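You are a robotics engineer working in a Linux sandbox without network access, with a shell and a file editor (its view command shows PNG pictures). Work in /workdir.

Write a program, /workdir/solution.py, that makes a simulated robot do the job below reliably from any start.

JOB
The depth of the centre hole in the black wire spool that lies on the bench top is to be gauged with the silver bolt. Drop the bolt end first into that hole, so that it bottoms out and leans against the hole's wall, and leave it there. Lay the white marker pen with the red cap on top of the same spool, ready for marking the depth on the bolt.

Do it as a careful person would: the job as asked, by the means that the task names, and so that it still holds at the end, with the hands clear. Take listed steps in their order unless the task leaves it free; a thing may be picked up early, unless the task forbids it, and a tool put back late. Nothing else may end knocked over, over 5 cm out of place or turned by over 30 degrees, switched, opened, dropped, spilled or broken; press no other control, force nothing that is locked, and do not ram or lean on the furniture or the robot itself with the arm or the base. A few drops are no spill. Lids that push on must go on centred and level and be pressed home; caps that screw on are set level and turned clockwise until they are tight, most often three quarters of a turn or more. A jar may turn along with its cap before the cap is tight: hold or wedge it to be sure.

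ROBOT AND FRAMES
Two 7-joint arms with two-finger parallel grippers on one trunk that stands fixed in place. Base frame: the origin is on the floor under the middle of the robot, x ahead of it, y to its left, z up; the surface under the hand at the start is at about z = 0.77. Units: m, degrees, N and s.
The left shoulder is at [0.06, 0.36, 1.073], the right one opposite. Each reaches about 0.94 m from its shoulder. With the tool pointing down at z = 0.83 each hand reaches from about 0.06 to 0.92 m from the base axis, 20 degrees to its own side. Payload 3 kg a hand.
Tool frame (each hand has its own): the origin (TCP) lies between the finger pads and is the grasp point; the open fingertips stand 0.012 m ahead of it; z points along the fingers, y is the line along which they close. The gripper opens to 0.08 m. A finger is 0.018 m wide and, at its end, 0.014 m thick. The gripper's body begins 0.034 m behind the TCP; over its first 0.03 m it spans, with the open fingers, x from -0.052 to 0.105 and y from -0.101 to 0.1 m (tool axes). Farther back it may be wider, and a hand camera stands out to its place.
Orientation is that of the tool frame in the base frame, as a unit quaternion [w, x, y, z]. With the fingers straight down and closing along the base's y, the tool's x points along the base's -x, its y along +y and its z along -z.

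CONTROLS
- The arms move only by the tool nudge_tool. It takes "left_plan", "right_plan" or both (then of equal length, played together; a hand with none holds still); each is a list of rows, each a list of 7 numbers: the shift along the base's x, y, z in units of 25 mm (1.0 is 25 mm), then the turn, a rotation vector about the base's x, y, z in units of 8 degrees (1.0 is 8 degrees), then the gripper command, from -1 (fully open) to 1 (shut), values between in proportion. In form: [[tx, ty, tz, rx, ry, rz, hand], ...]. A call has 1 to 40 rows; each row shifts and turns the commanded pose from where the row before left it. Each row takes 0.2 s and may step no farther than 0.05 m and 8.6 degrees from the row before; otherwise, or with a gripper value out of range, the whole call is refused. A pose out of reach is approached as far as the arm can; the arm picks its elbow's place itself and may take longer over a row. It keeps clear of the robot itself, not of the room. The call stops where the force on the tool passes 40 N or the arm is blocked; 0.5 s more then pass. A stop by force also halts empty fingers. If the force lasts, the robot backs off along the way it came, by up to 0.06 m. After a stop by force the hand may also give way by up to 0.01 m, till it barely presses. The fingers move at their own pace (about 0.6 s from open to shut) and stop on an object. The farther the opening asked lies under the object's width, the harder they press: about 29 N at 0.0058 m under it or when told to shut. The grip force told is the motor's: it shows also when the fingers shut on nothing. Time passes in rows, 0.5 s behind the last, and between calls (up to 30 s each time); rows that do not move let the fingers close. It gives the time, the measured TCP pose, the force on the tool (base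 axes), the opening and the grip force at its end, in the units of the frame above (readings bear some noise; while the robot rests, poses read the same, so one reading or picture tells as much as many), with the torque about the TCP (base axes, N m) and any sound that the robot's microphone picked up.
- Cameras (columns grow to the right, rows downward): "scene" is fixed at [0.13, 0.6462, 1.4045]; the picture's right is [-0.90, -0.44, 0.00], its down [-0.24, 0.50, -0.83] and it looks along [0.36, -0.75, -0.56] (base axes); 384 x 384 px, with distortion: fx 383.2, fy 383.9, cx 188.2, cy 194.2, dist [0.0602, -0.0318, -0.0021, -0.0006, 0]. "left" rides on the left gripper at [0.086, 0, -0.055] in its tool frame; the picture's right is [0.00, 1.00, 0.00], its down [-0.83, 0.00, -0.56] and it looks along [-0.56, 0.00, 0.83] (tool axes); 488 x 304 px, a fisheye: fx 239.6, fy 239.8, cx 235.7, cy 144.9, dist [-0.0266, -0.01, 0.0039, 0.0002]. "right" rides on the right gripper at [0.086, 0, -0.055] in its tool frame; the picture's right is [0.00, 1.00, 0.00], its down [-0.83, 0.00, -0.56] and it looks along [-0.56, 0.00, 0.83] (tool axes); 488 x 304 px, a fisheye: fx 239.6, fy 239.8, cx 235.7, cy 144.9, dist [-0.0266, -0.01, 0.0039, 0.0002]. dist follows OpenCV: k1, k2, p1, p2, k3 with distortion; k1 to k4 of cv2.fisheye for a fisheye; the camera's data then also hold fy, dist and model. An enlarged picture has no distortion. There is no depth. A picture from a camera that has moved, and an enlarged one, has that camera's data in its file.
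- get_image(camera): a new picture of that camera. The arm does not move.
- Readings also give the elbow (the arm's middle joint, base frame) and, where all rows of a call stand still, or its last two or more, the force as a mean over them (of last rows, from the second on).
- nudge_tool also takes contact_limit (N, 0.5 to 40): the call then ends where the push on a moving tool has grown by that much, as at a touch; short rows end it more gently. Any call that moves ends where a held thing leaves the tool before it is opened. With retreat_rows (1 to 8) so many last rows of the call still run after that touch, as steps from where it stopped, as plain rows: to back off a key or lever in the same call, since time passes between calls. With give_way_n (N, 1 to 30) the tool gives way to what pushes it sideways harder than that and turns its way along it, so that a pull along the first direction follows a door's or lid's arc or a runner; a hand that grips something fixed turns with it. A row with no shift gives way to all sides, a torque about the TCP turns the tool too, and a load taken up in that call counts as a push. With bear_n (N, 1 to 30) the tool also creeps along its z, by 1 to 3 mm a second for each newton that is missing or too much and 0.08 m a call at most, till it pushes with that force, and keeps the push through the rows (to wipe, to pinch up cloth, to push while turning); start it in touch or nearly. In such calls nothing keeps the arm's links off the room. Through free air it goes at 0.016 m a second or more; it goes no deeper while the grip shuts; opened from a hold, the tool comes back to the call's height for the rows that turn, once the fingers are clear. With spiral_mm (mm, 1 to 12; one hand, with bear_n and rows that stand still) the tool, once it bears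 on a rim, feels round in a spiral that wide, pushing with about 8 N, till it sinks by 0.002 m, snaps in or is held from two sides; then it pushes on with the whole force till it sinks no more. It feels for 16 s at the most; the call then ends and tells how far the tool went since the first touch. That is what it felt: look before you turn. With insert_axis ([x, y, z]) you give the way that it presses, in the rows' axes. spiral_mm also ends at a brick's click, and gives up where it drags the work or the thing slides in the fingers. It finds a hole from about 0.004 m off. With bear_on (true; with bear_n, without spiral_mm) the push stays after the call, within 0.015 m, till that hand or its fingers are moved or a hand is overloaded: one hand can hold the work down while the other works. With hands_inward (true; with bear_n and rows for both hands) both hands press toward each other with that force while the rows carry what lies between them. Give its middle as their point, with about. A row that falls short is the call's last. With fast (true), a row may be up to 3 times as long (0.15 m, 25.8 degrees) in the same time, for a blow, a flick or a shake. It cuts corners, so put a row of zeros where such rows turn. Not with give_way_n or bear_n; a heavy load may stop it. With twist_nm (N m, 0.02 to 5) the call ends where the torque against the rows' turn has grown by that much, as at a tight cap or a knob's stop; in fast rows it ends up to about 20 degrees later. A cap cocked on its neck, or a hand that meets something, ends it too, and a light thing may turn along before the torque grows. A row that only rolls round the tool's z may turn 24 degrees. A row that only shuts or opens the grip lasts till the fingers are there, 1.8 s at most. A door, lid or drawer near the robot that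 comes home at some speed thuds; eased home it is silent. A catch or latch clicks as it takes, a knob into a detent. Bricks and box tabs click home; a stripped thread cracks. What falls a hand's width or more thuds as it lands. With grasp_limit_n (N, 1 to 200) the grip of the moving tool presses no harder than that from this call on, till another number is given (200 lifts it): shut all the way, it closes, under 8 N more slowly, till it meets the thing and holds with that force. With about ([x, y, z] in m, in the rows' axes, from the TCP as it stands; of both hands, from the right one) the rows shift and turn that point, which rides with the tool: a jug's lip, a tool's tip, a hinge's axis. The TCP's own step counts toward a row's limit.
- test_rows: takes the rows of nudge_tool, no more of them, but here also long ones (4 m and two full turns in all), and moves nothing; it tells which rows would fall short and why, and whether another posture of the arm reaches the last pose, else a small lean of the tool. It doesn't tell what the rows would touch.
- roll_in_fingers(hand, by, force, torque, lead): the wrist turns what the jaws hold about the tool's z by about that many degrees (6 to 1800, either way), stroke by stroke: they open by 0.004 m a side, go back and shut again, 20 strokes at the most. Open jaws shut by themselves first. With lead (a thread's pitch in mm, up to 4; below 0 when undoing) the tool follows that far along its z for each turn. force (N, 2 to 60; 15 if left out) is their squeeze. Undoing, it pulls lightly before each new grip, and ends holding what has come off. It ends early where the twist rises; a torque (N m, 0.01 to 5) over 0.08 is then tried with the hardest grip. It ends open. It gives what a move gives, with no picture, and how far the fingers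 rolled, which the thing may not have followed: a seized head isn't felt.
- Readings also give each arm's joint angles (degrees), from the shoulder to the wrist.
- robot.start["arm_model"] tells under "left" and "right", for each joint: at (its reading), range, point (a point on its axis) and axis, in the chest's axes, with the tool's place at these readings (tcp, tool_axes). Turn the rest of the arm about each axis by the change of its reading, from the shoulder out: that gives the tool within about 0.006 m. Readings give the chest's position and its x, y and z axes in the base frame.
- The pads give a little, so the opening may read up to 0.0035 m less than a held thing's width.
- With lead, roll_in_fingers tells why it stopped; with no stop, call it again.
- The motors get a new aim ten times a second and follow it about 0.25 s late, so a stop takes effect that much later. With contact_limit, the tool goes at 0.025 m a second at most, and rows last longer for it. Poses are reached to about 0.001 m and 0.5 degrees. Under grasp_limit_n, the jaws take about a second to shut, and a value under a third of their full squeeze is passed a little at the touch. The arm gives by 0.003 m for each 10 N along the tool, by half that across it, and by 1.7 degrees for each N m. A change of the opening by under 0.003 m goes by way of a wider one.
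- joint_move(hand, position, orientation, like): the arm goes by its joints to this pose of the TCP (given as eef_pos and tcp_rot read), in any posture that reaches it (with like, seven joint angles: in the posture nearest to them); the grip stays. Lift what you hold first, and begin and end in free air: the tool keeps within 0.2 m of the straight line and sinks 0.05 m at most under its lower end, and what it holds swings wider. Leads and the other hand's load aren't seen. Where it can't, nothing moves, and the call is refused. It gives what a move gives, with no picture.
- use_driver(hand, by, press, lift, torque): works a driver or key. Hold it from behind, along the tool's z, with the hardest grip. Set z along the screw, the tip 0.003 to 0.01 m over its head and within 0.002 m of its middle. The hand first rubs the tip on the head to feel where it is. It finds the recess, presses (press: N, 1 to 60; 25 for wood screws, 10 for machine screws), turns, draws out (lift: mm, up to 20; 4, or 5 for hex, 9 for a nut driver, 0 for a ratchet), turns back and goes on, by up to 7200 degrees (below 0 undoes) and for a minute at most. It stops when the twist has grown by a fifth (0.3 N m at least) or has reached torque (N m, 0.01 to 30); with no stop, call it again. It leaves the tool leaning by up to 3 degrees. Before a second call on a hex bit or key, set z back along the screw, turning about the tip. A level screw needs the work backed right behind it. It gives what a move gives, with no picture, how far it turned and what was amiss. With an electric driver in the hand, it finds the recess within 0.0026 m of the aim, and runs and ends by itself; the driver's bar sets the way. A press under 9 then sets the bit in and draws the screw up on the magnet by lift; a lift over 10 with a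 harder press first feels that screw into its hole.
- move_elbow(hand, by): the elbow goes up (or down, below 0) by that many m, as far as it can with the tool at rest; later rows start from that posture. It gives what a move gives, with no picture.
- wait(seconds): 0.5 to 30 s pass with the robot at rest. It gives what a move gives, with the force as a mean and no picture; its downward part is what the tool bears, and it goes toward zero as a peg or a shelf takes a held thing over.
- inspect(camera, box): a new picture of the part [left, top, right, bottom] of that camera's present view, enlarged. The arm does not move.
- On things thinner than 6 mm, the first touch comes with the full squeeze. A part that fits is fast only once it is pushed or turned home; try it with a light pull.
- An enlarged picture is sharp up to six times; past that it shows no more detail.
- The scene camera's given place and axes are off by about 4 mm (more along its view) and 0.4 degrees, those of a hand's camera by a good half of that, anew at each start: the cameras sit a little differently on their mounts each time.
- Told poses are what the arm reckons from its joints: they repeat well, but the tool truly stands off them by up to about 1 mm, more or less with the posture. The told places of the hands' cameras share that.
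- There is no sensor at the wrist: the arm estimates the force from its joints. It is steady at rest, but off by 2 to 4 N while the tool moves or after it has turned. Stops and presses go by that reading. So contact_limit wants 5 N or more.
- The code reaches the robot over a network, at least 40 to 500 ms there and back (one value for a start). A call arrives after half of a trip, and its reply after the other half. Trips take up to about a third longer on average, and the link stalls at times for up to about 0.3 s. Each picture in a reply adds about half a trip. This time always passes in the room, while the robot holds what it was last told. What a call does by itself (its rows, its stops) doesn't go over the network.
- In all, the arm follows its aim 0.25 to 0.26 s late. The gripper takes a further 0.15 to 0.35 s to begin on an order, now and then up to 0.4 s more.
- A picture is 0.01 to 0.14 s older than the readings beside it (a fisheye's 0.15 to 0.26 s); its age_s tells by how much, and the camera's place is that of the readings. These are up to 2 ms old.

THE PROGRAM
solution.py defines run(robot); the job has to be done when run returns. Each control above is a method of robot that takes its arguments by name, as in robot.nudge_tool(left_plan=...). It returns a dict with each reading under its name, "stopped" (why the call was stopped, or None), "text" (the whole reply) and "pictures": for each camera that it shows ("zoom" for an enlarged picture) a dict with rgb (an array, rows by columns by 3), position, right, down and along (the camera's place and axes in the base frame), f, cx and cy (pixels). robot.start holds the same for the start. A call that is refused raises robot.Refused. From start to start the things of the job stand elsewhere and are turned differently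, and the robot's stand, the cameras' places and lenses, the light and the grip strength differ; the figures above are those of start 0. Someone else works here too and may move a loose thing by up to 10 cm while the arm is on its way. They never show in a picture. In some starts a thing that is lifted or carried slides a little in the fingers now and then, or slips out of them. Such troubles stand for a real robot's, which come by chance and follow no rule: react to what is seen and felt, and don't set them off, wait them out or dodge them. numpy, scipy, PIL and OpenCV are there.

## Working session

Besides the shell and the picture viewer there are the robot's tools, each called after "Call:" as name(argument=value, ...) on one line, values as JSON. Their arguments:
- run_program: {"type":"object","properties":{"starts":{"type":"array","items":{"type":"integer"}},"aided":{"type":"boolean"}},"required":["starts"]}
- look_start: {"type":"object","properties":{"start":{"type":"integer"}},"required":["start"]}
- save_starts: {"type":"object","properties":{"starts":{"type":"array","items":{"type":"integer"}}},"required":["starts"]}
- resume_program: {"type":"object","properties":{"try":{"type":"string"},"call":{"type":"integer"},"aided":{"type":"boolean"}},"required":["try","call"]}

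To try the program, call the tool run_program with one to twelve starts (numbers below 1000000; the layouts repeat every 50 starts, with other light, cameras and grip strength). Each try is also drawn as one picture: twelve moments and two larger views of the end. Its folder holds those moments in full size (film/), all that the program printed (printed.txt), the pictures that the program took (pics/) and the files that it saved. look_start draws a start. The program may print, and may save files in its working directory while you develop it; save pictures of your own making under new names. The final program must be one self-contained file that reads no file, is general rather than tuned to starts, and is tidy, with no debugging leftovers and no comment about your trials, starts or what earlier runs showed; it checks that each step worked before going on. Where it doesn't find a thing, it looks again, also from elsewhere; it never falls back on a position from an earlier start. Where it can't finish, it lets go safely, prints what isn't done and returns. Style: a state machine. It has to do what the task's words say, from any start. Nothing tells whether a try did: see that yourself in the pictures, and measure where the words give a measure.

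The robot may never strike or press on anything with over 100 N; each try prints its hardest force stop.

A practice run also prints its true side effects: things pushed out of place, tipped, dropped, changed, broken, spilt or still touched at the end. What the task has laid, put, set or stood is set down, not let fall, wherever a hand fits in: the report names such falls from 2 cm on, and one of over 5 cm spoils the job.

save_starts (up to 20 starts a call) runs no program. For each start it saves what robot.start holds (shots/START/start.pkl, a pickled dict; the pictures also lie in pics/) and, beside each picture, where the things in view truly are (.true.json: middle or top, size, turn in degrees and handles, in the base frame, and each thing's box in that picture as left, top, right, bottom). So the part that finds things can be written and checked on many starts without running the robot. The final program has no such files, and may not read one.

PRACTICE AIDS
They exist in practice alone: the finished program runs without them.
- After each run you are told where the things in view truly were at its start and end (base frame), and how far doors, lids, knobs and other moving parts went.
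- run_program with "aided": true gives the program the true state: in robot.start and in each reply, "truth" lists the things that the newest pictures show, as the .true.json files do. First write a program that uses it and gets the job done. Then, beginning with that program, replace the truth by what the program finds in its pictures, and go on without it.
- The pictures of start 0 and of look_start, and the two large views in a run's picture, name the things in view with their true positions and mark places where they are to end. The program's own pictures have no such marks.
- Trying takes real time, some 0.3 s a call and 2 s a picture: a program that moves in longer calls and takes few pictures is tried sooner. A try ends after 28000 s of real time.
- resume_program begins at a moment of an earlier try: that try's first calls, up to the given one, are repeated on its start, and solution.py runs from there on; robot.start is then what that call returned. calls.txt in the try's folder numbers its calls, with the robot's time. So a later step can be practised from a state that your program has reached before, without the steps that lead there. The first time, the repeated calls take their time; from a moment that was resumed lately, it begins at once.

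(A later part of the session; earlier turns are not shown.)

View /workdir/o.png

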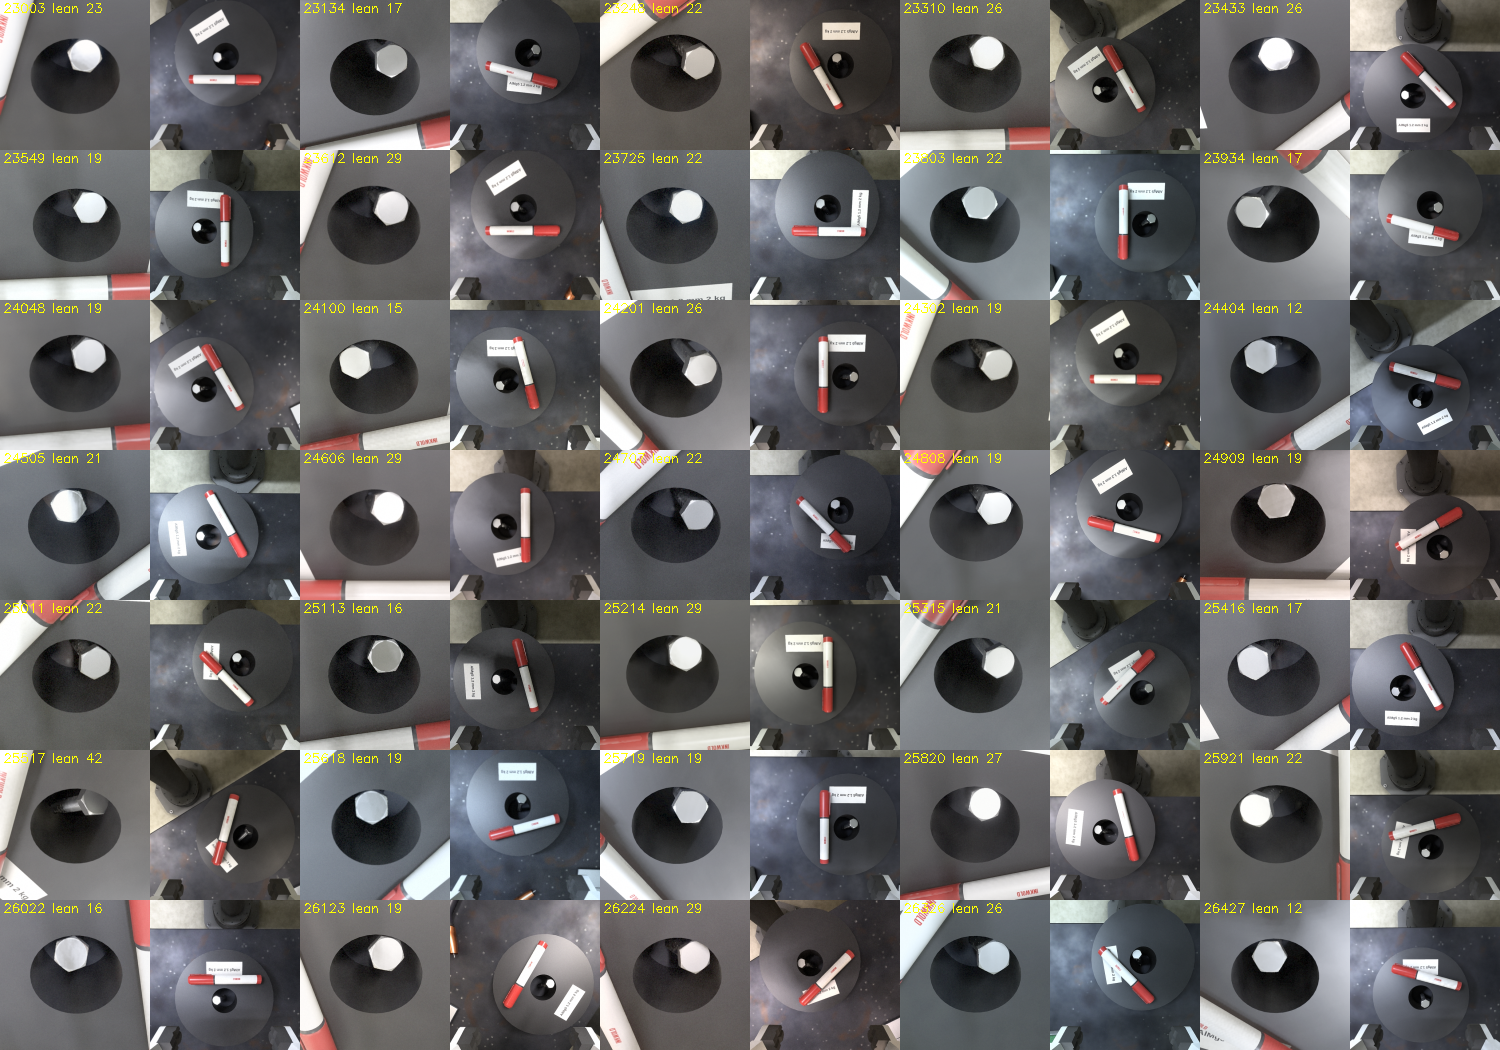

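View /workdir/o2.png

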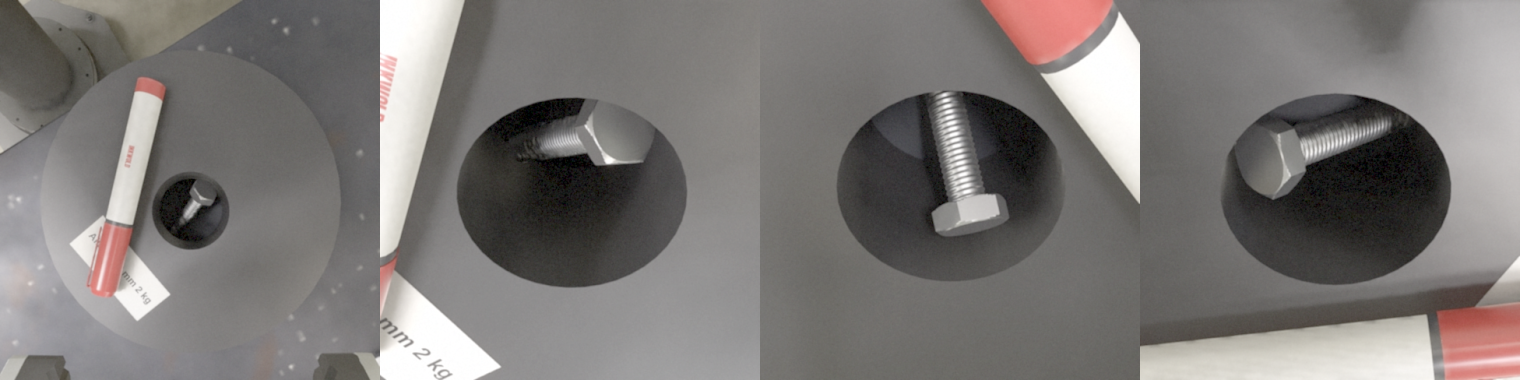

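Call:
run_program(starts=[26503,26634,26748,26853,26984,27098,27128,27229,27330,27431,27532,27635])

```text
start 26503: the program ran to its end; ended at 305 s after 126 calls; force stops 0; side effects: none; picture: runs/044_start26503/film.png
truly, at the start (base frame, m): bolt middle [0.393, 0.323, 0.779], turned -83.0 degrees; welding wire spool middle [0.53, 0.0, 0.797], turned -90.0 degrees; marker pen middle [0.505, -0.258, 0.779], turned 4.0 degrees; abrasive sponge middle [0.665, -0.27, 0.786]; torch trigger middle [0.757, -0.183, 0.788], slid to -0.0 (shut 0.0, open 0.005); welding torch middle [0.761, -0.151, 0.788], turned -145.0 degrees; aluminium test plate middle [0.73, 0.225, 0.773], turned -92.0 degrees; gas nozzle middle [0.75, 0.012, 0.788], turned -145.0 degrees; pliers middle [0.672, 0.459, 0.778], turned -94.0 degrees
truly, at the end (base frame, m): bolt middle [0.533, -0.008, 0.799], turned 134.0 degrees; welding wire spool middle [0.53, 0.0, 0.797], turned -90.0 degrees; marker pen middle [0.53, 0.042, 0.834], turned 0.0 degrees; pliers middle [0.672, 0.459, 0.778], turned -94.0 degrees
truly, parts that move: torch trigger slides from 0 (shut) to 5 (open) mm: -0 at the start, -0 to -0 on the way, -0 at the end; front push clamp lever turns from 0 (shut) to 72 (open) degrees: -0 at the start, -0 to -0 on the way, -0 at the end; front push clamp link turns from 0 (shut) to 36 (open) degrees: -0 at the start, -0 to -0 on the way, -0 at the end; arc switch turns from 0 (shut) to 60 (open) degrees: 0 at the start, 0 to 0 on the way, 0 at the end
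pick_bolt: the held thing slipped out
Done: the bolt leans in the hole and the pen lies on the spool.

start 26634: the program ran to its end; ended at 203 s after 98 calls; force stops 0; side effects: none; picture: runs/044_start26634/film.png
truly, at the start (base frame, m): bolt middle [0.391, 0.283, 0.779], turned 150.0 degrees; welding wire spool middle [0.45, 0.007, 0.797], turned 83.0 degrees; marker pen middle [0.487, -0.225, 0.779], turned 69.0 degrees; abrasive sponge middle [0.665, -0.27, 0.786]; torch trigger middle [0.757, -0.183, 0.788], slid to -0.0 (shut 0.0, open 0.005); welding torch middle [0.761, -0.151, 0.788], turned -145.0 degrees; gas nozzle middle [0.75, 0.012, 0.788], turned -145.0 degrees; aluminium test plate middle [0.73, 0.225, 0.773], turned -92.0 degrees; wire brush middle [0.775, 0.45, 0.79], turned -86.0 degrees; pliers middle [0.672, 0.459, 0.778], turned -94.0 degrees; rusty steel flat bar middle [0.85, 0.315, 0.772], turned -90.0 degrees; front push clamp lever middle [0.977, 0.093, 0.969], turned to -0.0 degrees (shut 0.0, open 72.0)
truly, at the end (base frame, m): bolt middle [0.445, 0.003, 0.799], turned 44.0 degrees; welding wire spool middle [0.45, 0.007, 0.797], turned 83.0 degrees; marker pen middle [0.492, -0.005, 0.834], turned 75.0 degrees; pliers middle [0.672, 0.459, 0.778], turned -94.0 degrees
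truly, parts that move: torch trigger slides from 0 (shut) to 5 (open) mm: -0 at the start, -0 to -0 on the way, -0 at the end; front push clamp lever turns from 0 (shut) to 72 (open) degrees: -0 at the start, -0 to -0 on the way, -0 at the end
Done: the bolt leans in the hole and the pen lies on the spool.

start 26748: the program ran to its end; ended at 371 s after 159 calls; force stops 0; side effects: none; picture: runs/044_start26748/film.png
truly, at the start (base frame, m): bolt middle [0.403, 0.172, 0.779], turned 57.0 degrees; welding wire spool middle [0.53, 0.0, 0.797], turned -90.0 degrees; marker pen middle [0.425, -0.292, 0.779], turned 178.0 degrees; abrasive sponge middle [0.665, -0.27, 0.786]; torch trigger middle [0.757, -0.183, 0.788], slid to -0.0 (shut 0.0, open 0.005); welding torch middle [0.761, -0.151, 0.788], turned -145.0 degrees; aluminium test plate middle [0.73, 0.225, 0.773], turned -92.0 degrees; gas nozzle middle [0.75, 0.012, 0.788], turned -145.0 degrees; pliers middle [0.672, 0.459, 0.778], turned -94.0 degrees; wire brush middle [0.775, 0.45, 0.79], turned -86.0 degrees
truly, at the end (base frame, m): bolt middle [0.525, -0.004, 0.799], turned 49.0 degrees; welding wire spool middle [0.53, 0.0, 0.797], turned -90.0 degrees; marker pen middle [0.56, -0.031, 0.834], turned -135.0 degrees; pliers middle [0.672, 0.459, 0.778], turned -94.0 degrees
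truly, parts that move: torch trigger slides from 0 (shut) to 5 (open) mm: -0 at the start, -0 to -0 on the way, -0 at the end; front push clamp lever turns from 0 (shut) to 72 (open) degrees: -0 at the start, -0 to -0 on the way, -0 at the end; front push clamp link turns from 0 (shut) to 36 (open) degrees: -0 at the start, -0 to -0 on the way, -0 at the end
Done: the bolt leans in the hole and the pen lies on the spool.

start 26853: the program ran to its end; ended at 214 s after 99 calls; force stops 0; side effects: none; picture: runs/044_start26853/film.png
truly, at the start (base frame, m): bolt middle [0.393, 0.323, 0.779], turned -83.0 degrees; welding wire spool middle [0.53, 0.0, 0.797], turned -90.0 degrees; marker pen middle [0.505, -0.258, 0.779], turned 4.0 degrees; abrasive sponge middle [0.665, -0.27, 0.786]; torch trigger middle [0.757, -0.183, 0.788], slid to -0.0 (shut 0.0, open 0.005); welding torch middle [0.761, -0.151, 0.788], turned -145.0 degrees; gas nozzle middle [0.75, 0.012, 0.788], turned -145.0 degrees; aluminium test plate middle [0.73, 0.225, 0.773], turned -92.0 degrees; pliers middle [0.672, 0.46, 0.778], turned -94.0 degrees
truly, at the end (base frame, m): bolt middle [0.529, -0.005, 0.799], turned 70.0 degrees; welding wire spool middle [0.53, 0.0, 0.797], turned -90.0 degrees; marker pen middle [0.529, 0.043, 0.834], turned 0.0 degrees; pliers middle [0.672, 0.46, 0.778], turned -94.0 degrees
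truly, parts that move: torch trigger slides from 0 (shut) to 5 (open) mm: -0 at the start, -0 to -0 on the way, -0 at the end; front push clamp lever turns from 0 (shut) to 72 (open) degrees: -0 at the start, -0 to -0 on the way, -0 at the end; front push clamp link turns from 0 (shut) to 36 (open) degrees: -0 at the start, -0 to -0 on the way, -0 at the end; arc switch turns from 0 (shut) to 60 (open) degrees: 0 at the start, 0 to 0 on the way, 0 at the end
Done: the bolt leans in the hole and the pen lies on the spool.

start 26984: the program ran to its end; ended at 267 s after 113 calls; force stops 0; side effects: none; picture: runs/044_start26984/film.png
truly, at the start (base frame, m): bolt middle [0.391, 0.283, 0.779], turned 150.0 degrees; welding wire spool middle [0.45, 0.007, 0.797], turned 83.0 degrees; marker pen middle [0.487, -0.225, 0.779], turned 69.0 degrees; abrasive sponge middle [0.665, -0.27, 0.786]; torch trigger middle [0.757, -0.183, 0.788], slid to -0.0 (shut 0.0, open 0.005); welding torch middle [0.761, -0.151, 0.788], turned -145.0 degrees; aluminium test plate middle [0.73, 0.225, 0.773], turned -92.0 degrees; gas nozzle middle [0.75, 0.012, 0.788], turned -145.0 degrees
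truly, at the end (base frame, m): bolt middle [0.445, 0.002, 0.799], turned 67.0 degrees; welding wire spool middle [0.45, 0.007, 0.797], turned 83.0 degrees; marker pen middle [0.493, -0.006, 0.835], turned 75.0 degrees; pliers middle [0.672, 0.459, 0.778], turned -94.0 degrees
truly, parts that move: torch trigger slides from 0 (shut) to 5 (open) mm: -0 at the start, -0 to -0 on the way, -0 at the end
The pen has moved.
Done: the bolt leans in the hole and the pen lies on the spool.

start 27098: the program ran to its end; ended at 310 s after 129 calls; force stops 0; side effects: none; picture: runs/044_start27098/film.png
truly, at the start (base frame, m): bolt middle [0.403, 0.172, 0.779], turned 57.0 degrees; welding wire spool middle [0.53, 0.0, 0.797], turned -90.0 degrees; marker pen middle [0.425, -0.292, 0.779], turned 178.0 degrees; abrasive sponge middle [0.665, -0.27, 0.786]; aluminium test plate middle [0.73, 0.225, 0.773], turned -92.0 degrees; gas nozzle middle [0.75, 0.012, 0.788], turned -145.0 degrees; torch trigger middle [0.757, -0.183, 0.788], slid to -0.0 (shut 0.0, open 0.005); welding torch middle [0.761, -0.151, 0.788], turned -145.0 degrees; front push clamp lever middle [0.977, 0.093, 0.969], turned to -0.0 degrees (shut 0.0, open 72.0); wire brush middle [0.775, 0.45, 0.79], turned -86.0 degrees; rusty steel flat bar middle [0.85, 0.315, 0.772], turned -90.0 degrees; pliers middle [0.672, 0.459, 0.778], turned -94.0 degrees; front push clamp link middle [0.989, 0.093, 0.938], turned to -0.0 degrees (shut 0.0, open 36.0)
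truly, at the end (base frame, m): bolt middle [0.526, -0.005, 0.799], turned 55.0 degrees; welding wire spool middle [0.53, 0.0, 0.797], turned -90.0 degrees; marker pen middle [0.531, 0.043, 0.834], turned -180.0 degrees; pliers middle [0.672, 0.459, 0.778], turned -94.0 degrees
truly, parts that move: torch trigger slides from 0 (shut) to 5 (open) mm: -0 at the start, -0 to -0 on the way, -0 at the end; front push clamp lever turns from 0 (shut) to 72 (open) degrees: -0 at the start, -0 to -0 on the way, -0 at the end; front push clamp link turns from 0 (shut) to 36 (open) degrees: -0 at the start, -0 to -0 on the way, -0 at the end
The bolt has moved.
Done: the bolt leans in the hole and the pen lies on the spool.

start 27128: the program ran to its end; ended at 247 s after 128 calls; force stops 0; side effects: none; picture: runs/044_start27128/film.png
truly, at the start (base frame, m): bolt middle [0.467, 0.081, 0.779], turned 7.0 degrees; welding wire spool middle [0.53, -0.05, 0.797], turned -90.0 degrees; marker pen middle [0.492, -0.307, 0.779], turned -168.0 degrees; aluminium test plate middle [0.73, 0.175, 0.773], turned -92.0 degrees; gas nozzle middle [0.75, -0.038, 0.788], turned -145.0 degrees; front push clamp lever middle [0.977, 0.043, 0.969], turned to -0.0 degrees (shut 0.0, open 72.0); abrasive sponge middle [0.665, -0.32, 0.786]; front push clamp link middle [0.989, 0.043, 0.938], turned to -0.0 degrees (shut 0.0, open 36.0); rusty steel flat bar middle [0.85, 0.265, 0.772], turned -90.0 degrees; wire brush middle [0.775, 0.4, 0.79], turned -86.0 degrees; torch trigger middle [0.757, -0.233, 0.788], slid to -0.0 (shut 0.0, open 0.005); welding torch middle [0.761, -0.201, 0.788], turned -145.0 degrees; pliers middle [0.672, 0.409, 0.778], turned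 -94.0 degrees
truly, at the end (base frame, m): bolt middle [0.482, -0.125, 0.799], turned -84.0 degrees; welding wire spool middle [0.483, -0.13, 0.797], turned -91.0 degrees; marker pen middle [0.495, -0.17, 0.834], turned -165.0 degrees; pliers middle [0.672, 0.409, 0.778], turned -94.0 degrees; abrasive sponge middle [0.665, -0.32, 0.786]
truly, parts that move: front push clamp lever turns from 0 (shut) to 72 (open) degrees: -0 at the start, -0 to -0 on the way, -0 at the end; front push clamp link turns from 0 (shut) to 36 (open) degrees: -0 at the start, -0 to -0 on the way, -0 at the end; torch trigger slides from 0 (shut) to 5 (open) mm: -0 at the start, -0 to -0 on the way, -0 at the end
Done: the bolt leans in the hole and the pen lies on the spool.

start 27229: the program ran to its end; ended at 235 s after 109 calls; force stops 0; side effects: none; picture: runs/044_start27229/film.png
truly, at the start (base frame, m): bolt middle [0.739, 0.158, 0.779], turned -40.0 degrees; welding wire spool middle [0.58, 0.05, 0.797], turned -90.0 degrees; marker pen middle [0.553, -0.175, 0.779], turned -44.0 degrees; abrasive sponge middle [0.715, -0.22, 0.786]; aluminium test plate middle [0.78, 0.275, 0.773], turned -92.0 degrees; gas nozzle middle [0.8, 0.062, 0.788], turned -145.0 degrees; torch trigger middle [0.807, -0.133, 0.788], slid to -0.0 (shut 0.0, open 0.005); welding torch middle [0.811, -0.101, 0.788], turned -145.0 degrees; front push clamp lever middle [1.027, 0.143, 0.969], turned to -0.0 degrees (shut 0.0, open 72.0); wire brush middle [0.825, 0.5, 0.79], turned -86.0 degrees; pliers middle [0.722, 0.509, 0.778], turned -94.0 degrees; rusty steel flat bar middle [0.9, 0.365, 0.772], turned -90.0 degrees; front push clamp link middle [1.039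, 0.143, 0.938], turned to -0.0 degrees (shut 0.0, open 36.0)
truly, at the end (base frame, m): bolt middle [0.581, 0.046, 0.799], turned 69.0 degrees; welding wire spool middle [0.58, 0.05, 0.797], turned -90.0 degrees; marker pen middle [0.611, 0.081, 0.834], turned -45.0 degrees
truly, parts that move: torch trigger slides from 0 (shut) to 5 (open) mm: -0 at the start, -0 to -0 on the way, -0 at the end; front push clamp lever turns from 0 (shut) to 72 (open) degrees: -0 at the start, -0 to -0 on the way, -0 at the end; front push clamp link turns from 0 (shut) to 36 (open) degrees: -0 at the start, -0 to -0 on the way, -0 at the end; front push clamp plunger slides from 0 (shut) to 35 (open) mm: 0.7 at the start, 0.7 to 0.7 on the way, 0.7 at the end
The bolt has moved.
Done: the bolt leans in the hole and the pen lies on the spool.

start 27330: the program ran to its end; ended at 523 s after 244 calls; force stops 0; side effects: none; picture: runs/044_start27330/film.png
truly, at the start (base frame, m): bolt middle [0.508, 0.369, 0.779], turned -96.0 degrees; welding wire spool middle [0.53, -0.05, 0.797], turned -90.0 degrees; marker pen middle [0.449, -0.299, 0.779], turned 44.0 degrees; abrasive sponge middle [0.665, -0.32, 0.786]; aluminium test plate middle [0.73, 0.175, 0.773], turned -92.0 degrees; torch trigger middle [0.757, -0.233, 0.788], slid to -0.0 (shut 0.0, open 0.005); welding torch middle [0.761, -0.201, 0.788], turned -145.0 degrees; pliers middle [0.672, 0.409, 0.778], turned -94.0 degrees; gas nozzle middle [0.75, -0.038, 0.788], turned -145.0 degrees; wire brush middle [0.775, 0.4, 0.79], turned -86.0 degrees; rusty steel flat bar middle [0.85, 0.265, 0.772], turned -90.0 degrees
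truly, at the end (base frame, m): bolt middle [0.536, -0.057, 0.798], turned 118.0 degrees; welding wire spool middle [0.53, -0.05, 0.797], turned -90.0 degrees; marker pen middle [0.499, -0.022, 0.834], turned 45.0 degrees; pliers middle [0.672, 0.409, 0.778], turned -94.0 degrees; abrasive sponge middle [0.665, -0.32, 0.786]
truly, parts that move: torch trigger slides from 0 (shut) to 5 (open) mm: -0 at the start, -0 to -0 on the way, -0 at the end; front push clamp lever turns from 0 (shut) to 72 (open) degrees: -0 at the start, -0 to -0 on the way, -0 at the end; arc switch turns from 0 (shut) to 60 (open) degrees: 0 at the start, 0 to 0 on the way, 0 at the end; work lamp switch turns from 0 (shut) to 60 (open) degrees: 60 at the start, 60 to 60 on the way, 60 at the end
The bolt has moved.
drop_bolt: the held thing slipped out
drop_bolt: the held thing slipped out
pick_bolt: the held thing slipped out
pick_bolt: the held thing slipped out
pick_bolt: the held thing slipped out
Done: the bolt leans in the hole and the pen lies on the spool.

start 27431: the program ran to its end; ended at 231 s after 98 calls; force stops 0; side effects: none; picture: runs/044_start27431/film.png
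truly, at the start (base frame, m): bolt middle [0.695, 0.087, 0.779], turned -115.0 degrees; welding wire spool middle [0.53, 0.0, 0.797], turned -90.0 degrees; marker pen middle [0.444, -0.222, 0.779], turned 132.0 degrees; abrasive sponge middle [0.665, -0.27, 0.786]; aluminium test plate middle [0.73, 0.225, 0.773], turned -92.0 degrees; torch trigger middle [0.757, -0.183, 0.788], slid to -0.0 (shut 0.0, open 0.005); welding torch middle [0.761, -0.151, 0.788], turned -145.0 degrees; wire brush middle [0.775, 0.45, 0.79], turned -86.0 degrees; pliers middle [0.672, 0.459, 0.778], turned -94.0 degrees; rusty steel flat bar middle [0.85, 0.315, 0.772], turned -90.0 degrees; gas nozzle middle [0.75, 0.012, 0.788], turned -145.0 degrees; front push clamp lever middle [0.977, 0.093, 0.969], turned to -0.0 degrees (shut 0.0, open 72.0)
truly, at the end (base frame, m): bolt middle [0.527, -0.006, 0.799], turned 51.0 degrees; welding wire spool middle [0.53, 0.0, 0.797], turned -90.0 degrees; marker pen middle [0.57, 0.019, 0.834], turned 120.0 degrees; pliers middle [0.672, 0.459, 0.778], turned -94.0 degrees
truly, parts that move: torch trigger slides from 0 (shut) to 5 (open) mm: -0 at the start, -0 to -0 on the way, -0 at the end; front push clamp lever turns from 0 (shut) to 72 (open) degrees: -0 at the start, -0 to -0 on the way, -0 at the end; front push clamp link turns from 0 (shut) to 36 (open) degrees: -0 at the start, -0 to -0 on the way, -0 at the end
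Done: the bolt leans in the hole and the pen lies on the spool.

start 27532: the program ran to its end; ended at 448 s after 208 calls; force stops 0; side effects: none; picture: runs/044_start27532/film.png
truly, at the start (base frame, m): bolt middle [0.513, 0.352, 0.779], turned -88.0 degrees; welding wire spool middle [0.462, 0.109, 0.797], turned 173.0 degrees; marker pen middle [0.524, -0.239, 0.779], turned -72.0 degrees; pliers middle [0.672, 0.46, 0.778], turned -94.0 degrees; abrasive sponge middle [0.665, -0.27, 0.786]; wire brush middle [0.775, 0.45, 0.79], turned -86.0 degrees; torch trigger middle [0.757, -0.183, 0.788], slid to -0.0 (shut 0.0, open 0.005); arc switch middle [0.738, 0.635, 0.832], turned to 0.0 degrees (shut 0.0, open 60.0); welding torch middle [0.761, -0.151, 0.788], turned -145.0 degrees; aluminium test plate middle [0.73, 0.225, 0.773], turned -92.0 degrees; gas nozzle middle [0.75, 0.012, 0.788], turned -145.0 degrees; work lamp switch middle [0.738, 0.725, 0.832], turned to 60.0 degrees (shut 0.0, open 60.0); rusty steel flat bar middle [0.85, 0.315, 0.772], turned -90.0 degrees
truly, at the end (base frame, m): bolt middle [0.459, 0.104, 0.799], turned 72.0 degrees; welding wire spool middle [0.462, 0.109, 0.797], turned 173.0 degrees; marker pen middle [0.505, 0.122, 0.833], turned -75.0 degrees; pliers middle [0.672, 0.46, 0.778], turned -94.0 degrees
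truly, parts that move: torch trigger slides from 0 (shut) to 5 (open) mm: -0 at the start, -0 to -0 on the way, -0 at the end; arc switch turns from 0 (shut) to 60 (open) degrees: 0 at the start, 0 to 0 on the way, 0 at the end; work lamp switch turns from 0 (shut) to 60 (open) degrees: 60 at the start, 60 to 60 on the way, 60 at the end; front push clamp lever turns from 0 (shut) to 72 (open) degrees: -0 at the start, -0 to -0 on the way, -0 at the end; front push clamp link turns from 0 (shut) to 36 (open) degrees: -0 at the start, -0 to -0 on the way, -0 at the end
drop_bolt: the held thing slipped out
drop_bolt: the held thing slipped out
drop_bolt: the held thing slipped out
lay_pen: the held thing slipped out
Done: the bolt leans in the hole and the pen lies on the spool.

start 27635: the program ran to its end; ended at 209 s after 98 calls; force stops 0; side effects: none; picture: runs/044_start27635/film.png
truly, at the start (base frame, m): bolt middle [0.64, 0.261, 0.779], turned -122.0 degrees; welding wire spool middle [0.53, -0.05, 0.797], turned -90.0 degrees; marker pen middle [0.481, -0.263, 0.779], turned -125.0 degrees; abrasive sponge middle [0.665, -0.32, 0.786]; aluminium test plate middle [0.73, 0.175, 0.773], turned -92.0 degrees; torch trigger middle [0.757, -0.233, 0.788], slid to -0.0 (shut 0.0, open 0.005); welding torch middle [0.761, -0.201, 0.788], turned -145.0 degrees; gas nozzle middle [0.75, -0.038, 0.788], turned -145.0 degrees; wire brush middle [0.775, 0.4, 0.79], turned -86.0 degrees; pliers middle [0.672, 0.409, 0.778], turned -94.0 degrees; rusty steel flat bar middle [0.85, 0.265, 0.772], turned -90.0 degrees; front push clamp lever middle [0.977, 0.043, 0.969], turned to -0.0 degrees (shut 0.0, open 72.0); front push clamp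 link middle [0.989, 0.043, 0.938], turned to -0.0 degrees (shut 0.0, open 36.0)
truly, at the end (base frame, m): bolt middle [0.527, -0.054, 0.799], turned 54.0 degrees; welding wire spool middle [0.53, -0.05, 0.797], turned -90.0 degrees; marker pen middle [0.566, -0.069, 0.834], turned -120.0 degrees; pliers middle [0.672, 0.409, 0.778], turned -94.0 degrees; abrasive sponge middle [0.665, -0.32, 0.786]
truly, parts that move: torch trigger slides from 0 (shut) to 5 (open) mm: -0 at the start, -0 to -0 on the way, -0 at the end; front push clamp lever turns from 0 (shut) to 72 (open) degrees: -0 at the start, -0 to -0 on the way, -0 at the end; front push clamp link turns from 0 (shut) to 36 (open) degrees: -0 at the start, -0 to -0 on the way, -0 at the end; arc switch turns from 0 (shut) to 60 (open) degrees: 0 at the start, 0 to 0 on the way, 0 at the end; work lamp switch turns from 0 (shut) to 60 (open) degrees: 60 at the start, 60 to 60 on the way, 60 at the end
Done: the bolt leans in the hole and the pen lies on the spool.
```

Call:
run_program(starts=[27736,27837,27938,28039,28140,28241,28342,28443,28544,28645,28746,28847])

```text
start 27736: the program ran to its end; ended at 219 s after 109 calls; force stops 0; side effects: none; picture: runs/045_start27736/film.png
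truly, at the start (base frame, m): bolt middle [0.659, 0.22, 0.779], turned -82.0 degrees; welding wire spool middle [0.58, 0.0, 0.797], turned -90.0 degrees; marker pen middle [0.546, -0.244, 0.779], turned -91.0 degrees; abrasive sponge middle [0.715, -0.27, 0.786]; torch trigger middle [0.807, -0.183, 0.788], slid to -0.0 (shut 0.0, open 0.005); welding torch middle [0.811, -0.151, 0.788], turned -145.0 degrees; aluminium test plate middle [0.78, 0.225, 0.773], turned -92.0 degrees; pliers middle [0.722, 0.46, 0.778], turned -94.0 degrees
truly, at the end (base frame, m): bolt middle [0.575, -0.004, 0.799], turned 58.0 degrees; welding wire spool middle [0.58, 0.0, 0.797], turned -90.0 degrees; marker pen middle [0.622, 0.001, 0.834], turned -90.0 degrees
truly, parts that move: torch trigger slides from 0 (shut) to 5 (open) mm: -0 at the start, -0 to -0 on the way, -0 at the end; front push clamp lever turns from 0 (shut) to 72 (open) degrees: -0 at the start, -0 to -0 on the way, -0 at the end; front push clamp link turns from 0 (shut) to 36 (open) degrees: -0 at the start, -0 to -0 on the way, -0 at the end; arc switch turns from 0 (shut) to 60 (open) degrees: 0 at the start, 0 to 0 on the way, 0 at the end; work lamp switch turns from 0 (shut) to 60 (open) degrees: 60 at the start, 60 to 60 on the way, 60 at the end
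The bolt has moved.
Done: the bolt leans in the hole and the pen lies on the spool.

start 27837: the program ran to its end; ended at 224 s after 109 calls; force stops 0; side effects: none; picture: runs/045_start27837/film.png
truly, at the start (base frame, m): bolt middle [0.536, 0.257, 0.779], turned -74.0 degrees; welding wire spool middle [0.409, 0.024, 0.797], turned 178.0 degrees; marker pen middle [0.368, -0.198, 0.779], turned 70.0 degrees; torch trigger middle [0.707, -0.183, 0.788], slid to -0.0 (shut 0.0, open 0.005); welding torch middle [0.711, -0.151, 0.788], turned -145.0 degrees; abrasive sponge middle [0.615, -0.27, 0.786]; pliers middle [0.622, 0.46, 0.778], turned -94.0 degrees; wire brush middle [0.725, 0.45, 0.79], turned -86.0 degrees; aluminium test plate middle [0.68, 0.225, 0.773], turned -92.0 degrees; gas nozzle middle [0.7, 0.012, 0.788], turned -145.0 degrees; rusty steel flat bar middle [0.8, 0.315, 0.772], turned -90.0 degrees; arc switch middle [0.688, 0.635, 0.832], turned to 0.0 degrees (shut 0.0, open 60.0); front push clamp lever middle [0.927, 0.093, 0.969], turned to -0.0 degrees (shut 0.0, open 72.0); front push clamp link middle [0.939, 0.093, 0.938], turned to -0.0 degrees (shut 0.0, open 36.0)
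truly, at the end (base frame, m): bolt middle [0.405, 0.019, 0.8], turned 64.0 degrees; welding wire spool middle [0.409, 0.024, 0.797], turned 178.0 degrees; marker pen middle [0.45, 0.01, 0.834], turned 75.0 degrees; pliers middle [0.622, 0.46, 0.778], turned -94.0 degrees; abrasive sponge middle [0.615, -0.27, 0.786]; arc switch middle [0.688, 0.635, 0.832], turned to 0.0 degrees (shut 0.0, open 60.0)
truly, parts that move: torch trigger slides from 0 (shut) to 5 (open) mm: -0 at the start, -0 to -0 on the way, -0 at the end; arc switch turns from 0 (shut) to 60 (open) degrees: 0 at the start, 0 to 0 on the way, 0 at the end; front push clamp lever turns from 0 (shut) to 72 (open) degrees: -0 at the start, -0 to -0 on the way, -0 at the end; front push clamp link turns from 0 (shut) to 36 (open) degrees: -0 at the start, -0 to -0 on the way, -0 at the end; work lamp switch turns from 0 (shut) to 60 (open) degrees: 60 at the start, 60 to 60 on the way, 60 at the end
The bolt has moved.
Done: the bolt leans in the hole and the pen lies on the spool.

start 27938: the program ran to its end; ended at 251 s after 108 calls; force stops 0; side effects: none; picture: runs/045_start27938/film.png
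truly, at the start (base frame, m): bolt middle [0.628, 0.254, 0.779], turned -45.0 degrees; welding wire spool middle [0.507, -0.02, 0.797], turned -96.0 degrees; marker pen middle [0.525, -0.242, 0.779], turned -102.0 degrees; abrasive sponge middle [0.715, -0.27, 0.786]; torch trigger middle [0.807, -0.183, 0.788], slid to -0.0 (shut 0.0, open 0.005); welding torch middle [0.811, -0.151, 0.788], turned -145.0 degrees; aluminium test plate middle [0.78, 0.225, 0.773], turned -92.0 degrees; gas nozzle middle [0.8, 0.012, 0.788], turned -145.0 degrees
truly, at the end (base frame, m): bolt middle [0.504, -0.026, 0.799], turned 62.0 degrees; welding wire spool middle [0.507, -0.02, 0.797], turned -96.0 degrees; marker pen middle [0.548, -0.03, 0.834], turned -105.0 degrees
truly, parts that move: torch trigger slides from 0 (shut) to 5 (open) mm: -0 at the start, -0 to -0 on the way, -0 at the end; arc switch turns from 0 (shut) to 60 (open) degrees: 0 at the start, 0 to 0 on the way, 0 at the end
The bolt has moved.
Done: the bolt leans in the hole and the pen lies on the spool.

start 28039: the program ran to its end; ended at 205 s after 97 calls; force stops 0; side effects: none; picture: runs/045_start28039/film.png
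truly, at the start (base frame, m): bolt middle [0.414, 0.281, 0.779], turned 88.0 degrees; welding wire spool middle [0.409, 0.006, 0.797], turned 99.0 degrees; marker pen middle [0.476, -0.193, 0.779], turned -126.0 degrees; aluminium test plate middle [0.68, 0.275, 0.773], turned -92.0 degrees; wire brush middle [0.725, 0.5, 0.79], turned -86.0 degrees; abrasive sponge middle [0.615, -0.22, 0.786]; pliers middle [0.622, 0.509, 0.778], turned -94.0 degrees; rusty steel flat bar middle [0.8, 0.365, 0.772], turned -90.0 degrees; torch trigger middle [0.707, -0.133, 0.788], slid to -0.0 (shut 0.0, open 0.005); welding torch middle [0.711, -0.101, 0.788], turned -145.0 degrees; gas nozzle middle [0.7, 0.062, 0.788], turned -145.0 degrees; front push clamp lever middle [0.927, 0.143, 0.969], turned to -0.0 degrees (shut 0.0, open 72.0); front push clamp link middle [0.939, 0.143, 0.938], turned to -0.0 degrees (shut 0.0, open 36.0); arc switch middle [0.688, 0.685, 0.832], turned to 0.0 degrees (shut 0.0, open 60.0)
truly, at the end (base frame, m): bolt middle [0.41, 0.001, 0.799], turned 80.0 degrees; welding wire spool middle [0.409, 0.006, 0.797], turned 99.0 degrees; marker pen middle [0.45, 0.006, 0.834], turned -90.0 degrees; pliers middle [0.622, 0.509, 0.778], turned -94.0 degrees
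truly, parts that move: torch trigger slides from 0 (shut) to 5 (open) mm: -0 at the start, -0 to -0 on the way, -0 at the end; front push clamp lever turns from 0 (shut) to 72 (open) degrees: -0 at the start, -0 to -0 on the way, -0 at the end; front push clamp link turns from 0 (shut) to 36 (open) degrees: -0 at the start, -0 to -0 on the way, -0 at the end; arc switch turns from 0 (shut) to 60 (open) degrees: 0 at the start, 0 to 0 on the way, 0 at the end
Done: the bolt leans in the hole and the pen lies on the spool.

start 28140: the program ran to its end; ended at 286 s after 128 calls; force stops 0; side effects: none; picture: runs/045_start28140/film.png
truly, at the start (base frame, m): bolt middle [0.499, 0.234, 0.779], turned 139.0 degrees; welding wire spool middle [0.467, 0.05, 0.797], turned 95.0 degrees; marker pen middle [0.494, -0.182, 0.779], turned 164.0 degrees; abrasive sponge middle [0.665, -0.27, 0.786]; aluminium test plate middle [0.73, 0.225, 0.773], turned -92.0 degrees; torch trigger middle [0.757, -0.183, 0.788], slid to -0.0 (shut 0.0, open 0.005); wire brush middle [0.775, 0.45, 0.79], turned -86.0 degrees; welding torch middle [0.761, -0.151, 0.788], turned -145.0 degrees; pliers middle [0.672, 0.459, 0.778], turned -94.0 degrees; rusty steel flat bar middle [0.85, 0.315, 0.772], turned -90.0 degrees; front push clamp lever middle [0.977, 0.093, 0.969], turned to -0.0 degrees (shut 0.0, open 72.0); gas nozzle middle [0.75, 0.012, 0.788], turned -145.0 degrees; front push clamp link middle [0.989, 0.093, 0.938], turned to -0.0 degrees (shut 0.0, open 36.0)
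truly, at the end (base frame, m): bolt middle [0.474, 0.046, 0.799], turned 116.0 degrees; welding wire spool middle [0.467, 0.05, 0.797], turned 95.0 degrees; marker pen middle [0.479, 0.092, 0.834], turned 165.0 degrees; pliers middle [0.672, 0.459, 0.778], turned -94.0 degrees
truly, parts that move: torch trigger slides from 0 (shut) to 5 (open) mm: -0 at the start, -0 to -0 on the way, -0 at the end; front push clamp lever turns from 0 (shut) to 72 (open) degrees: -0 at the start, -0 to -0 on the way, -0 at the end; front push clamp link turns from 0 (shut) to 36 (open) degrees: -0 at the start, -0 to -0 on the way, -0 at the end; arc switch turns from 0 (shut) to 60 (open) degrees: 0 at the start, 0 to 0 on the way, 0 at the end
The bolt has moved.
Done: the bolt leans in the hole and the pen lies on the spool.

start 28241: the program ran to its end; ended at 275 s after 130 calls; force stops 0; side effects: none; picture: runs/045_start28241/film.png
truly, at the start (base frame, m): bolt middle [0.486, 0.229, 0.779], turned 94.0 degrees; welding wire spool middle [0.53, 0.0, 0.797], turned -90.0 degrees; marker pen middle [0.474, -0.295, 0.779], turned 164.0 degrees; aluminium test plate middle [0.73, 0.225, 0.773], turned -92.0 degrees; abrasive sponge middle [0.665, -0.27, 0.786]; wire brush middle [0.775, 0.45, 0.79], turned -86.0 degrees; pliers middle [0.672, 0.46, 0.778], turned -94.0 degrees; rusty steel flat bar middle [0.85, 0.315, 0.772], turned -90.0 degrees; torch trigger middle [0.757, -0.183, 0.788], slid to -0.0 (shut 0.0, open 0.005); gas nozzle middle [0.75, 0.012, 0.788], turned -145.0 degrees; front push clamp lever middle [0.977, 0.093, 0.969], turned to -0.0 degrees (shut 0.0, open 72.0); welding torch middle [0.761, -0.151, 0.788], turned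 -145.0 degrees
truly, at the end (base frame, m): bolt middle [0.532, 0.01, 0.799], turned -98.0 degrees; welding wire spool middle [0.53, 0.0, 0.797], turned -90.0 degrees; marker pen middle [0.521, -0.042, 0.834], turned 165.0 degrees; pliers middle [0.672, 0.46, 0.778], turned -94.0 degrees
truly, parts that move: torch trigger slides from 0 (shut) to 5 (open) mm: -0 at the start, -0 to -0 on the way, -0 at the end; front push clamp lever turns from 0 (shut) to 72 (open) degrees: -0 at the start, -0 to -0 on the way, -0 at the end
The bolt has moved.
Done: the bolt leans in the hole and the pen lies on the spool.

start 28342: the program ran to its end; ended at 230 s after 98 calls; force stops 0; side effects: none; picture: runs/045_start28342/film.png
truly, at the start (base frame, m): bolt middle [0.596, 0.372, 0.779], turned -139.0 degrees; welding wire spool middle [0.53, 0.0, 0.797], turned -90.0 degrees; marker pen middle [0.501, -0.252, 0.779], turned 110.0 degrees; abrasive sponge middle [0.665, -0.27, 0.786]; torch trigger middle [0.757, -0.183, 0.788], slid to -0.0 (shut 0.0, open 0.005); welding torch middle [0.761, -0.151, 0.788], turned -145.0 degrees; gas nozzle middle [0.75, 0.012, 0.788], turned -145.0 degrees
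truly, at the end (base frame, m): bolt middle [0.536, -0.005, 0.799], turned 111.0 degrees; welding wire spool middle [0.53, 0.0, 0.797], turned -90.0 degrees; marker pen middle [0.491, -0.012, 0.834], turned 105.0 degrees; pliers middle [0.672, 0.459, 0.778], turned -94.0 degrees
truly, parts that move: torch trigger slides from 0 (shut) to 5 (open) mm: -0 at the start, -0 to -0 on the way, -0 at the end; front push clamp lever turns from 0 (shut) to 72 (open) degrees: -0 at the start, -0 to -0 on the way, -0 at the end; front push clamp link turns from 0 (shut) to 36 (open) degrees: -0 at the start, -0 to -0 on the way, -0 at the end; arc switch turns from 0 (shut) to 60 (open) degrees: 0 at the start, 0 to 0 on the way, 0 at the end; work lamp switch turns from 0 (shut) to 60 (open) degrees: 60 at the start, 60 to 60 on the way, 60 at the end
Done: the bolt leans in the hole and the pen lies on the spool.

start 28443: the program ran to its end; ended at 441 s after 205 calls; force stops 0; side effects: none; picture: runs/045_start28443/film.png
truly, at the start (base frame, m): bolt middle [0.554, 0.124, 0.779], turned -4.0 degrees; welding wire spool middle [0.53, 0.0, 0.797], turned -90.0 degrees; marker pen middle [0.419, -0.186, 0.779], turned -161.0 degrees; aluminium test plate middle [0.73, 0.225, 0.773], turned -92.0 degrees; pliers middle [0.672, 0.459, 0.778], turned -94.0 degrees; wire brush middle [0.775, 0.45, 0.79], turned -86.0 degrees; abrasive sponge middle [0.665, -0.27, 0.786]; rusty steel flat bar middle [0.85, 0.315, 0.772], turned -90.0 degrees; gas nozzle middle [0.75, 0.012, 0.788], turned -145.0 degrees; torch trigger middle [0.757, -0.183, 0.788], slid to -0.0 (shut 0.0, open 0.005); welding torch middle [0.761, -0.151, 0.788], turned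 -145.0 degrees; front push clamp lever middle [0.977, 0.093, 0.969], turned to -0.0 degrees (shut 0.0, open 72.0); arc switch middle [0.738, 0.635, 0.832], turned to 0.0 degrees (shut 0.0, open 60.0)
truly, at the end (base frame, m): bolt middle [0.534, -0.006, 0.799], turned 97.0 degrees; welding wire spool middle [0.53, 0.0, 0.797], turned -90.0 degrees; marker pen middle [0.51, 0.04, 0.834], turned -150.0 degrees; pliers middle [0.672, 0.459, 0.778], turned -94.0 degrees
truly, parts that move: torch trigger slides from 0 (shut) to 5 (open) mm: -0 at the start, -0 to -0 on the way, -0 at the end; front push clamp lever turns from 0 (shut) to 72 (open) degrees: -0 at the start, -0 to -0 on the way, -0 at the end; arc switch turns from 0 (shut) to 60 (open) degrees: 0 at the start, 0 to 0 on the way, 0 at the end; front push clamp plunger slides from 0 (shut) to 35 (open) mm: 0.7 at the start, 0.7 to 0.7 on the way, 0.7 at the end
free_bolt: the held thing slipped out
free_bolt: the held thing slipped out
free_bolt: the held thing slipped out
Done: the bolt leans in the hole and the pen lies on the spool.

start 28544: the program ran to its end; ended at 228 s after 98 calls; force stops 0; side effects: none; picture: runs/045_start28544/film.png
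truly, at the start (base frame, m): bolt middle [0.569, 0.117, 0.779], turned -99.0 degrees; welding wire spool middle [0.53, -0.05, 0.797], turned -90.0 degrees; marker pen middle [0.49, -0.355, 0.779], turned -6.0 degrees; abrasive sponge middle [0.665, -0.32, 0.786]; aluminium test plate middle [0.73, 0.175, 0.773], turned -92.0 degrees; torch trigger middle [0.757, -0.233, 0.788], slid to -0.0 (shut 0.0, open 0.005); welding torch middle [0.761, -0.201, 0.788], turned -145.0 degrees; gas nozzle middle [0.75, -0.038, 0.788], turned -145.0 degrees; front push clamp lever middle [0.977, 0.043, 0.969], turned to -0.0 degrees (shut 0.0, open 72.0); front push clamp link middle [0.989, 0.043, 0.938], turned to -0.0 degrees (shut 0.0, open 36.0); wire brush middle [0.775, 0.4, 0.79], turned -86.0 degrees
truly, at the end (base frame, m): bolt middle [0.528, -0.055, 0.799], turned 45.0 degrees; welding wire spool middle [0.53, -0.05, 0.797], turned -90.0 degrees; marker pen middle [0.529, -0.007, 0.834], turned 1.0 degrees; pliers middle [0.672, 0.41, 0.778], turned -94.0 degrees; abrasive sponge middle [0.665, -0.32, 0.786]
truly, parts that move: torch trigger slides from 0 (shut) to 5 (open) mm: -0 at the start, -0 to -0 on the way, -0 at the end; front push clamp lever turns from 0 (shut) to 72 (open) degrees: -0 at the start, -0 to -0 on the way, -0 at the end; front push clamp link turns from 0 (shut) to 36 (open) degrees: -0 at the start, -0 to -0 on the way, -0 at the end
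Done: the bolt leans in the hole and the pen lies on the spool.

start 28645: the program ran to its end; ended at 232 s after 109 calls; force stops 0; side effects: none; picture: runs/045_start28645/film.png
truly, at the start (base frame, m): bolt middle [0.494, 0.179, 0.779], turned -112.0 degrees; welding wire spool middle [0.522, 0.015, 0.797], turned 180.0 degrees; marker pen middle [0.493, -0.228, 0.779], turned 129.0 degrees; abrasive sponge middle [0.715, -0.27, 0.786]; pliers middle [0.722, 0.459, 0.778], turned -94.0 degrees; aluminium test plate middle [0.78, 0.225, 0.773], turned -92.0 degrees; wire brush middle [0.825, 0.45, 0.79], turned -86.0 degrees; torch trigger middle [0.807, -0.183, 0.788], slid to -0.0 (shut 0.0, open 0.005); welding torch middle [0.811, -0.151, 0.788], turned -145.0 degrees
truly, at the end (base frame, m): bolt middle [0.52, 0.01, 0.799], turned 60.0 degrees; welding wire spool middle [0.522, 0.015, 0.797], turned 180.0 degrees; marker pen middle [0.562, 0.037, 0.834], turned 120.0 degrees
truly, parts that move: torch trigger slides from 0 (shut) to 5 (open) mm: -0 at the start, -0 to -0 on the way, -0 at the end
The bolt has moved.
Done: the bolt leans in the hole and the pen lies on the spool.

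start 28746: the program ran to its end; ended at 539 s after 279 calls; force stops 0; side effects: none; picture: runs/045_start28746/film.png
truly, at the start (base frame, m): bolt middle [0.561, 0.313, 0.779], turned 3.0 degrees; welding wire spool middle [0.457, 0.146, 0.797], turned 101.0 degrees; marker pen middle [0.467, -0.144, 0.779], turned -123.0 degrees; pliers middle [0.672, 0.509, 0.778], turned -94.0 degrees; abrasive sponge middle [0.665, -0.22, 0.786]; aluminium test plate middle [0.73, 0.275, 0.773], turned -92.0 degrees; wire brush middle [0.775, 0.5, 0.79], turned -86.0 degrees; torch trigger middle [0.757, -0.133, 0.788], slid to -0.0 (shut 0.0, open 0.005); gas nozzle middle [0.75, 0.062, 0.788], turned -145.0 degrees; welding torch middle [0.761, -0.101, 0.788], turned -145.0 degrees; rusty steel flat bar middle [0.85, 0.365, 0.772], turned -90.0 degrees
truly, at the end (base frame, m): bolt middle [0.457, 0.137, 0.798], turned 111.0 degrees; welding wire spool middle [0.457, 0.146, 0.797], turned 101.0 degrees; marker pen middle [0.42, 0.169, 0.834], turned -120.0 degrees; pliers middle [0.672, 0.509, 0.778], turned -94.0 degrees
truly, parts that move: torch trigger slides from 0 (shut) to 5 (open) mm: -0 at the start, -0 to -0 on the way, -0 at the end; arc switch turns from 0 (shut) to 60 (open) degrees: 0 at the start, 0 to 0 on the way, 0 at the end; front push clamp lever turns from 0 (shut) to 72 (open) degrees: -0 at the start, -0 to -0 on the way, -0 at the end; front push clamp link turns from 0 (shut) to 36 (open) degrees: -0 at the start, -0 to -0 on the way, -0 at the end
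free_bolt: the held thing slipped out
drop_bolt: the held thing slipped out
free_bolt: the held thing slipped out
drop_bolt: the held thing slipped out
drop_bolt: the held thing slipped out
drop_bolt: the held thing slipped out
Done: the bolt leans in the hole and the pen lies on the spool.

start 28847: the program ran to its end; ended at 259 s after 124 calls; force stops 0; side effects: none; picture: runs/045_start28847/film.png
truly, at the start (base frame, m): bolt middle [0.439, 0.268, 0.779], turned -130.0 degrees; welding wire spool middle [0.405, 0.017, 0.797], turned 4.0 degrees; marker pen middle [0.408, -0.164, 0.779], turned -8.0 degrees; abrasive sponge middle [0.615, -0.27, 0.786]; pliers middle [0.622, 0.459, 0.778], turned -94.0 degrees; torch trigger middle [0.707, -0.183, 0.788], slid to -0.0 (shut 0.0, open 0.005); wire brush middle [0.725, 0.45, 0.79], turned -86.0 degrees; welding torch middle [0.711, -0.151, 0.788], turned -145.0 degrees; aluminium test plate middle [0.68, 0.225, 0.773], turned -92.0 degrees; gas nozzle middle [0.7, 0.012, 0.788], turned -145.0 degrees; arc switch middle [0.688, 0.635, 0.832], turned to 0.0 degrees (shut 0.0, open 60.0); rusty steel flat bar middle [0.8, 0.315, 0.772], turned -90.0 degrees
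truly, at the end (base frame, m): bolt middle [0.399, 0.014, 0.799], turned 42.0 degrees; welding wire spool middle [0.405, 0.017, 0.797], turned 4.0 degrees; marker pen middle [0.435, -0.015, 0.834], turned 45.0 degrees; pliers middle [0.622, 0.459, 0.778], turned -94.0 degrees; abrasive sponge middle [0.615, -0.27, 0.786]; arc switch middle [0.688, 0.635, 0.832], turned to 0.0 degrees (shut 0.0, open 60.0)
truly, parts that move: torch trigger slides from 0 (shut) to 5 (open) mm: -0 at the start, -0 to -0 on the way, -0 at the end; arc switch turns from 0 (shut) to 60 (open) degrees: 0 at the start, 0 to 0 on the way, 0 at the end; front push clamp lever turns from 0 (shut) to 72 (open) degrees: -0 at the start, -0 to -0 on the way, -0 at the end
drop_bolt: the held thing slipped out
Done: the bolt leans in the hole and the pen lies on the spool.
```

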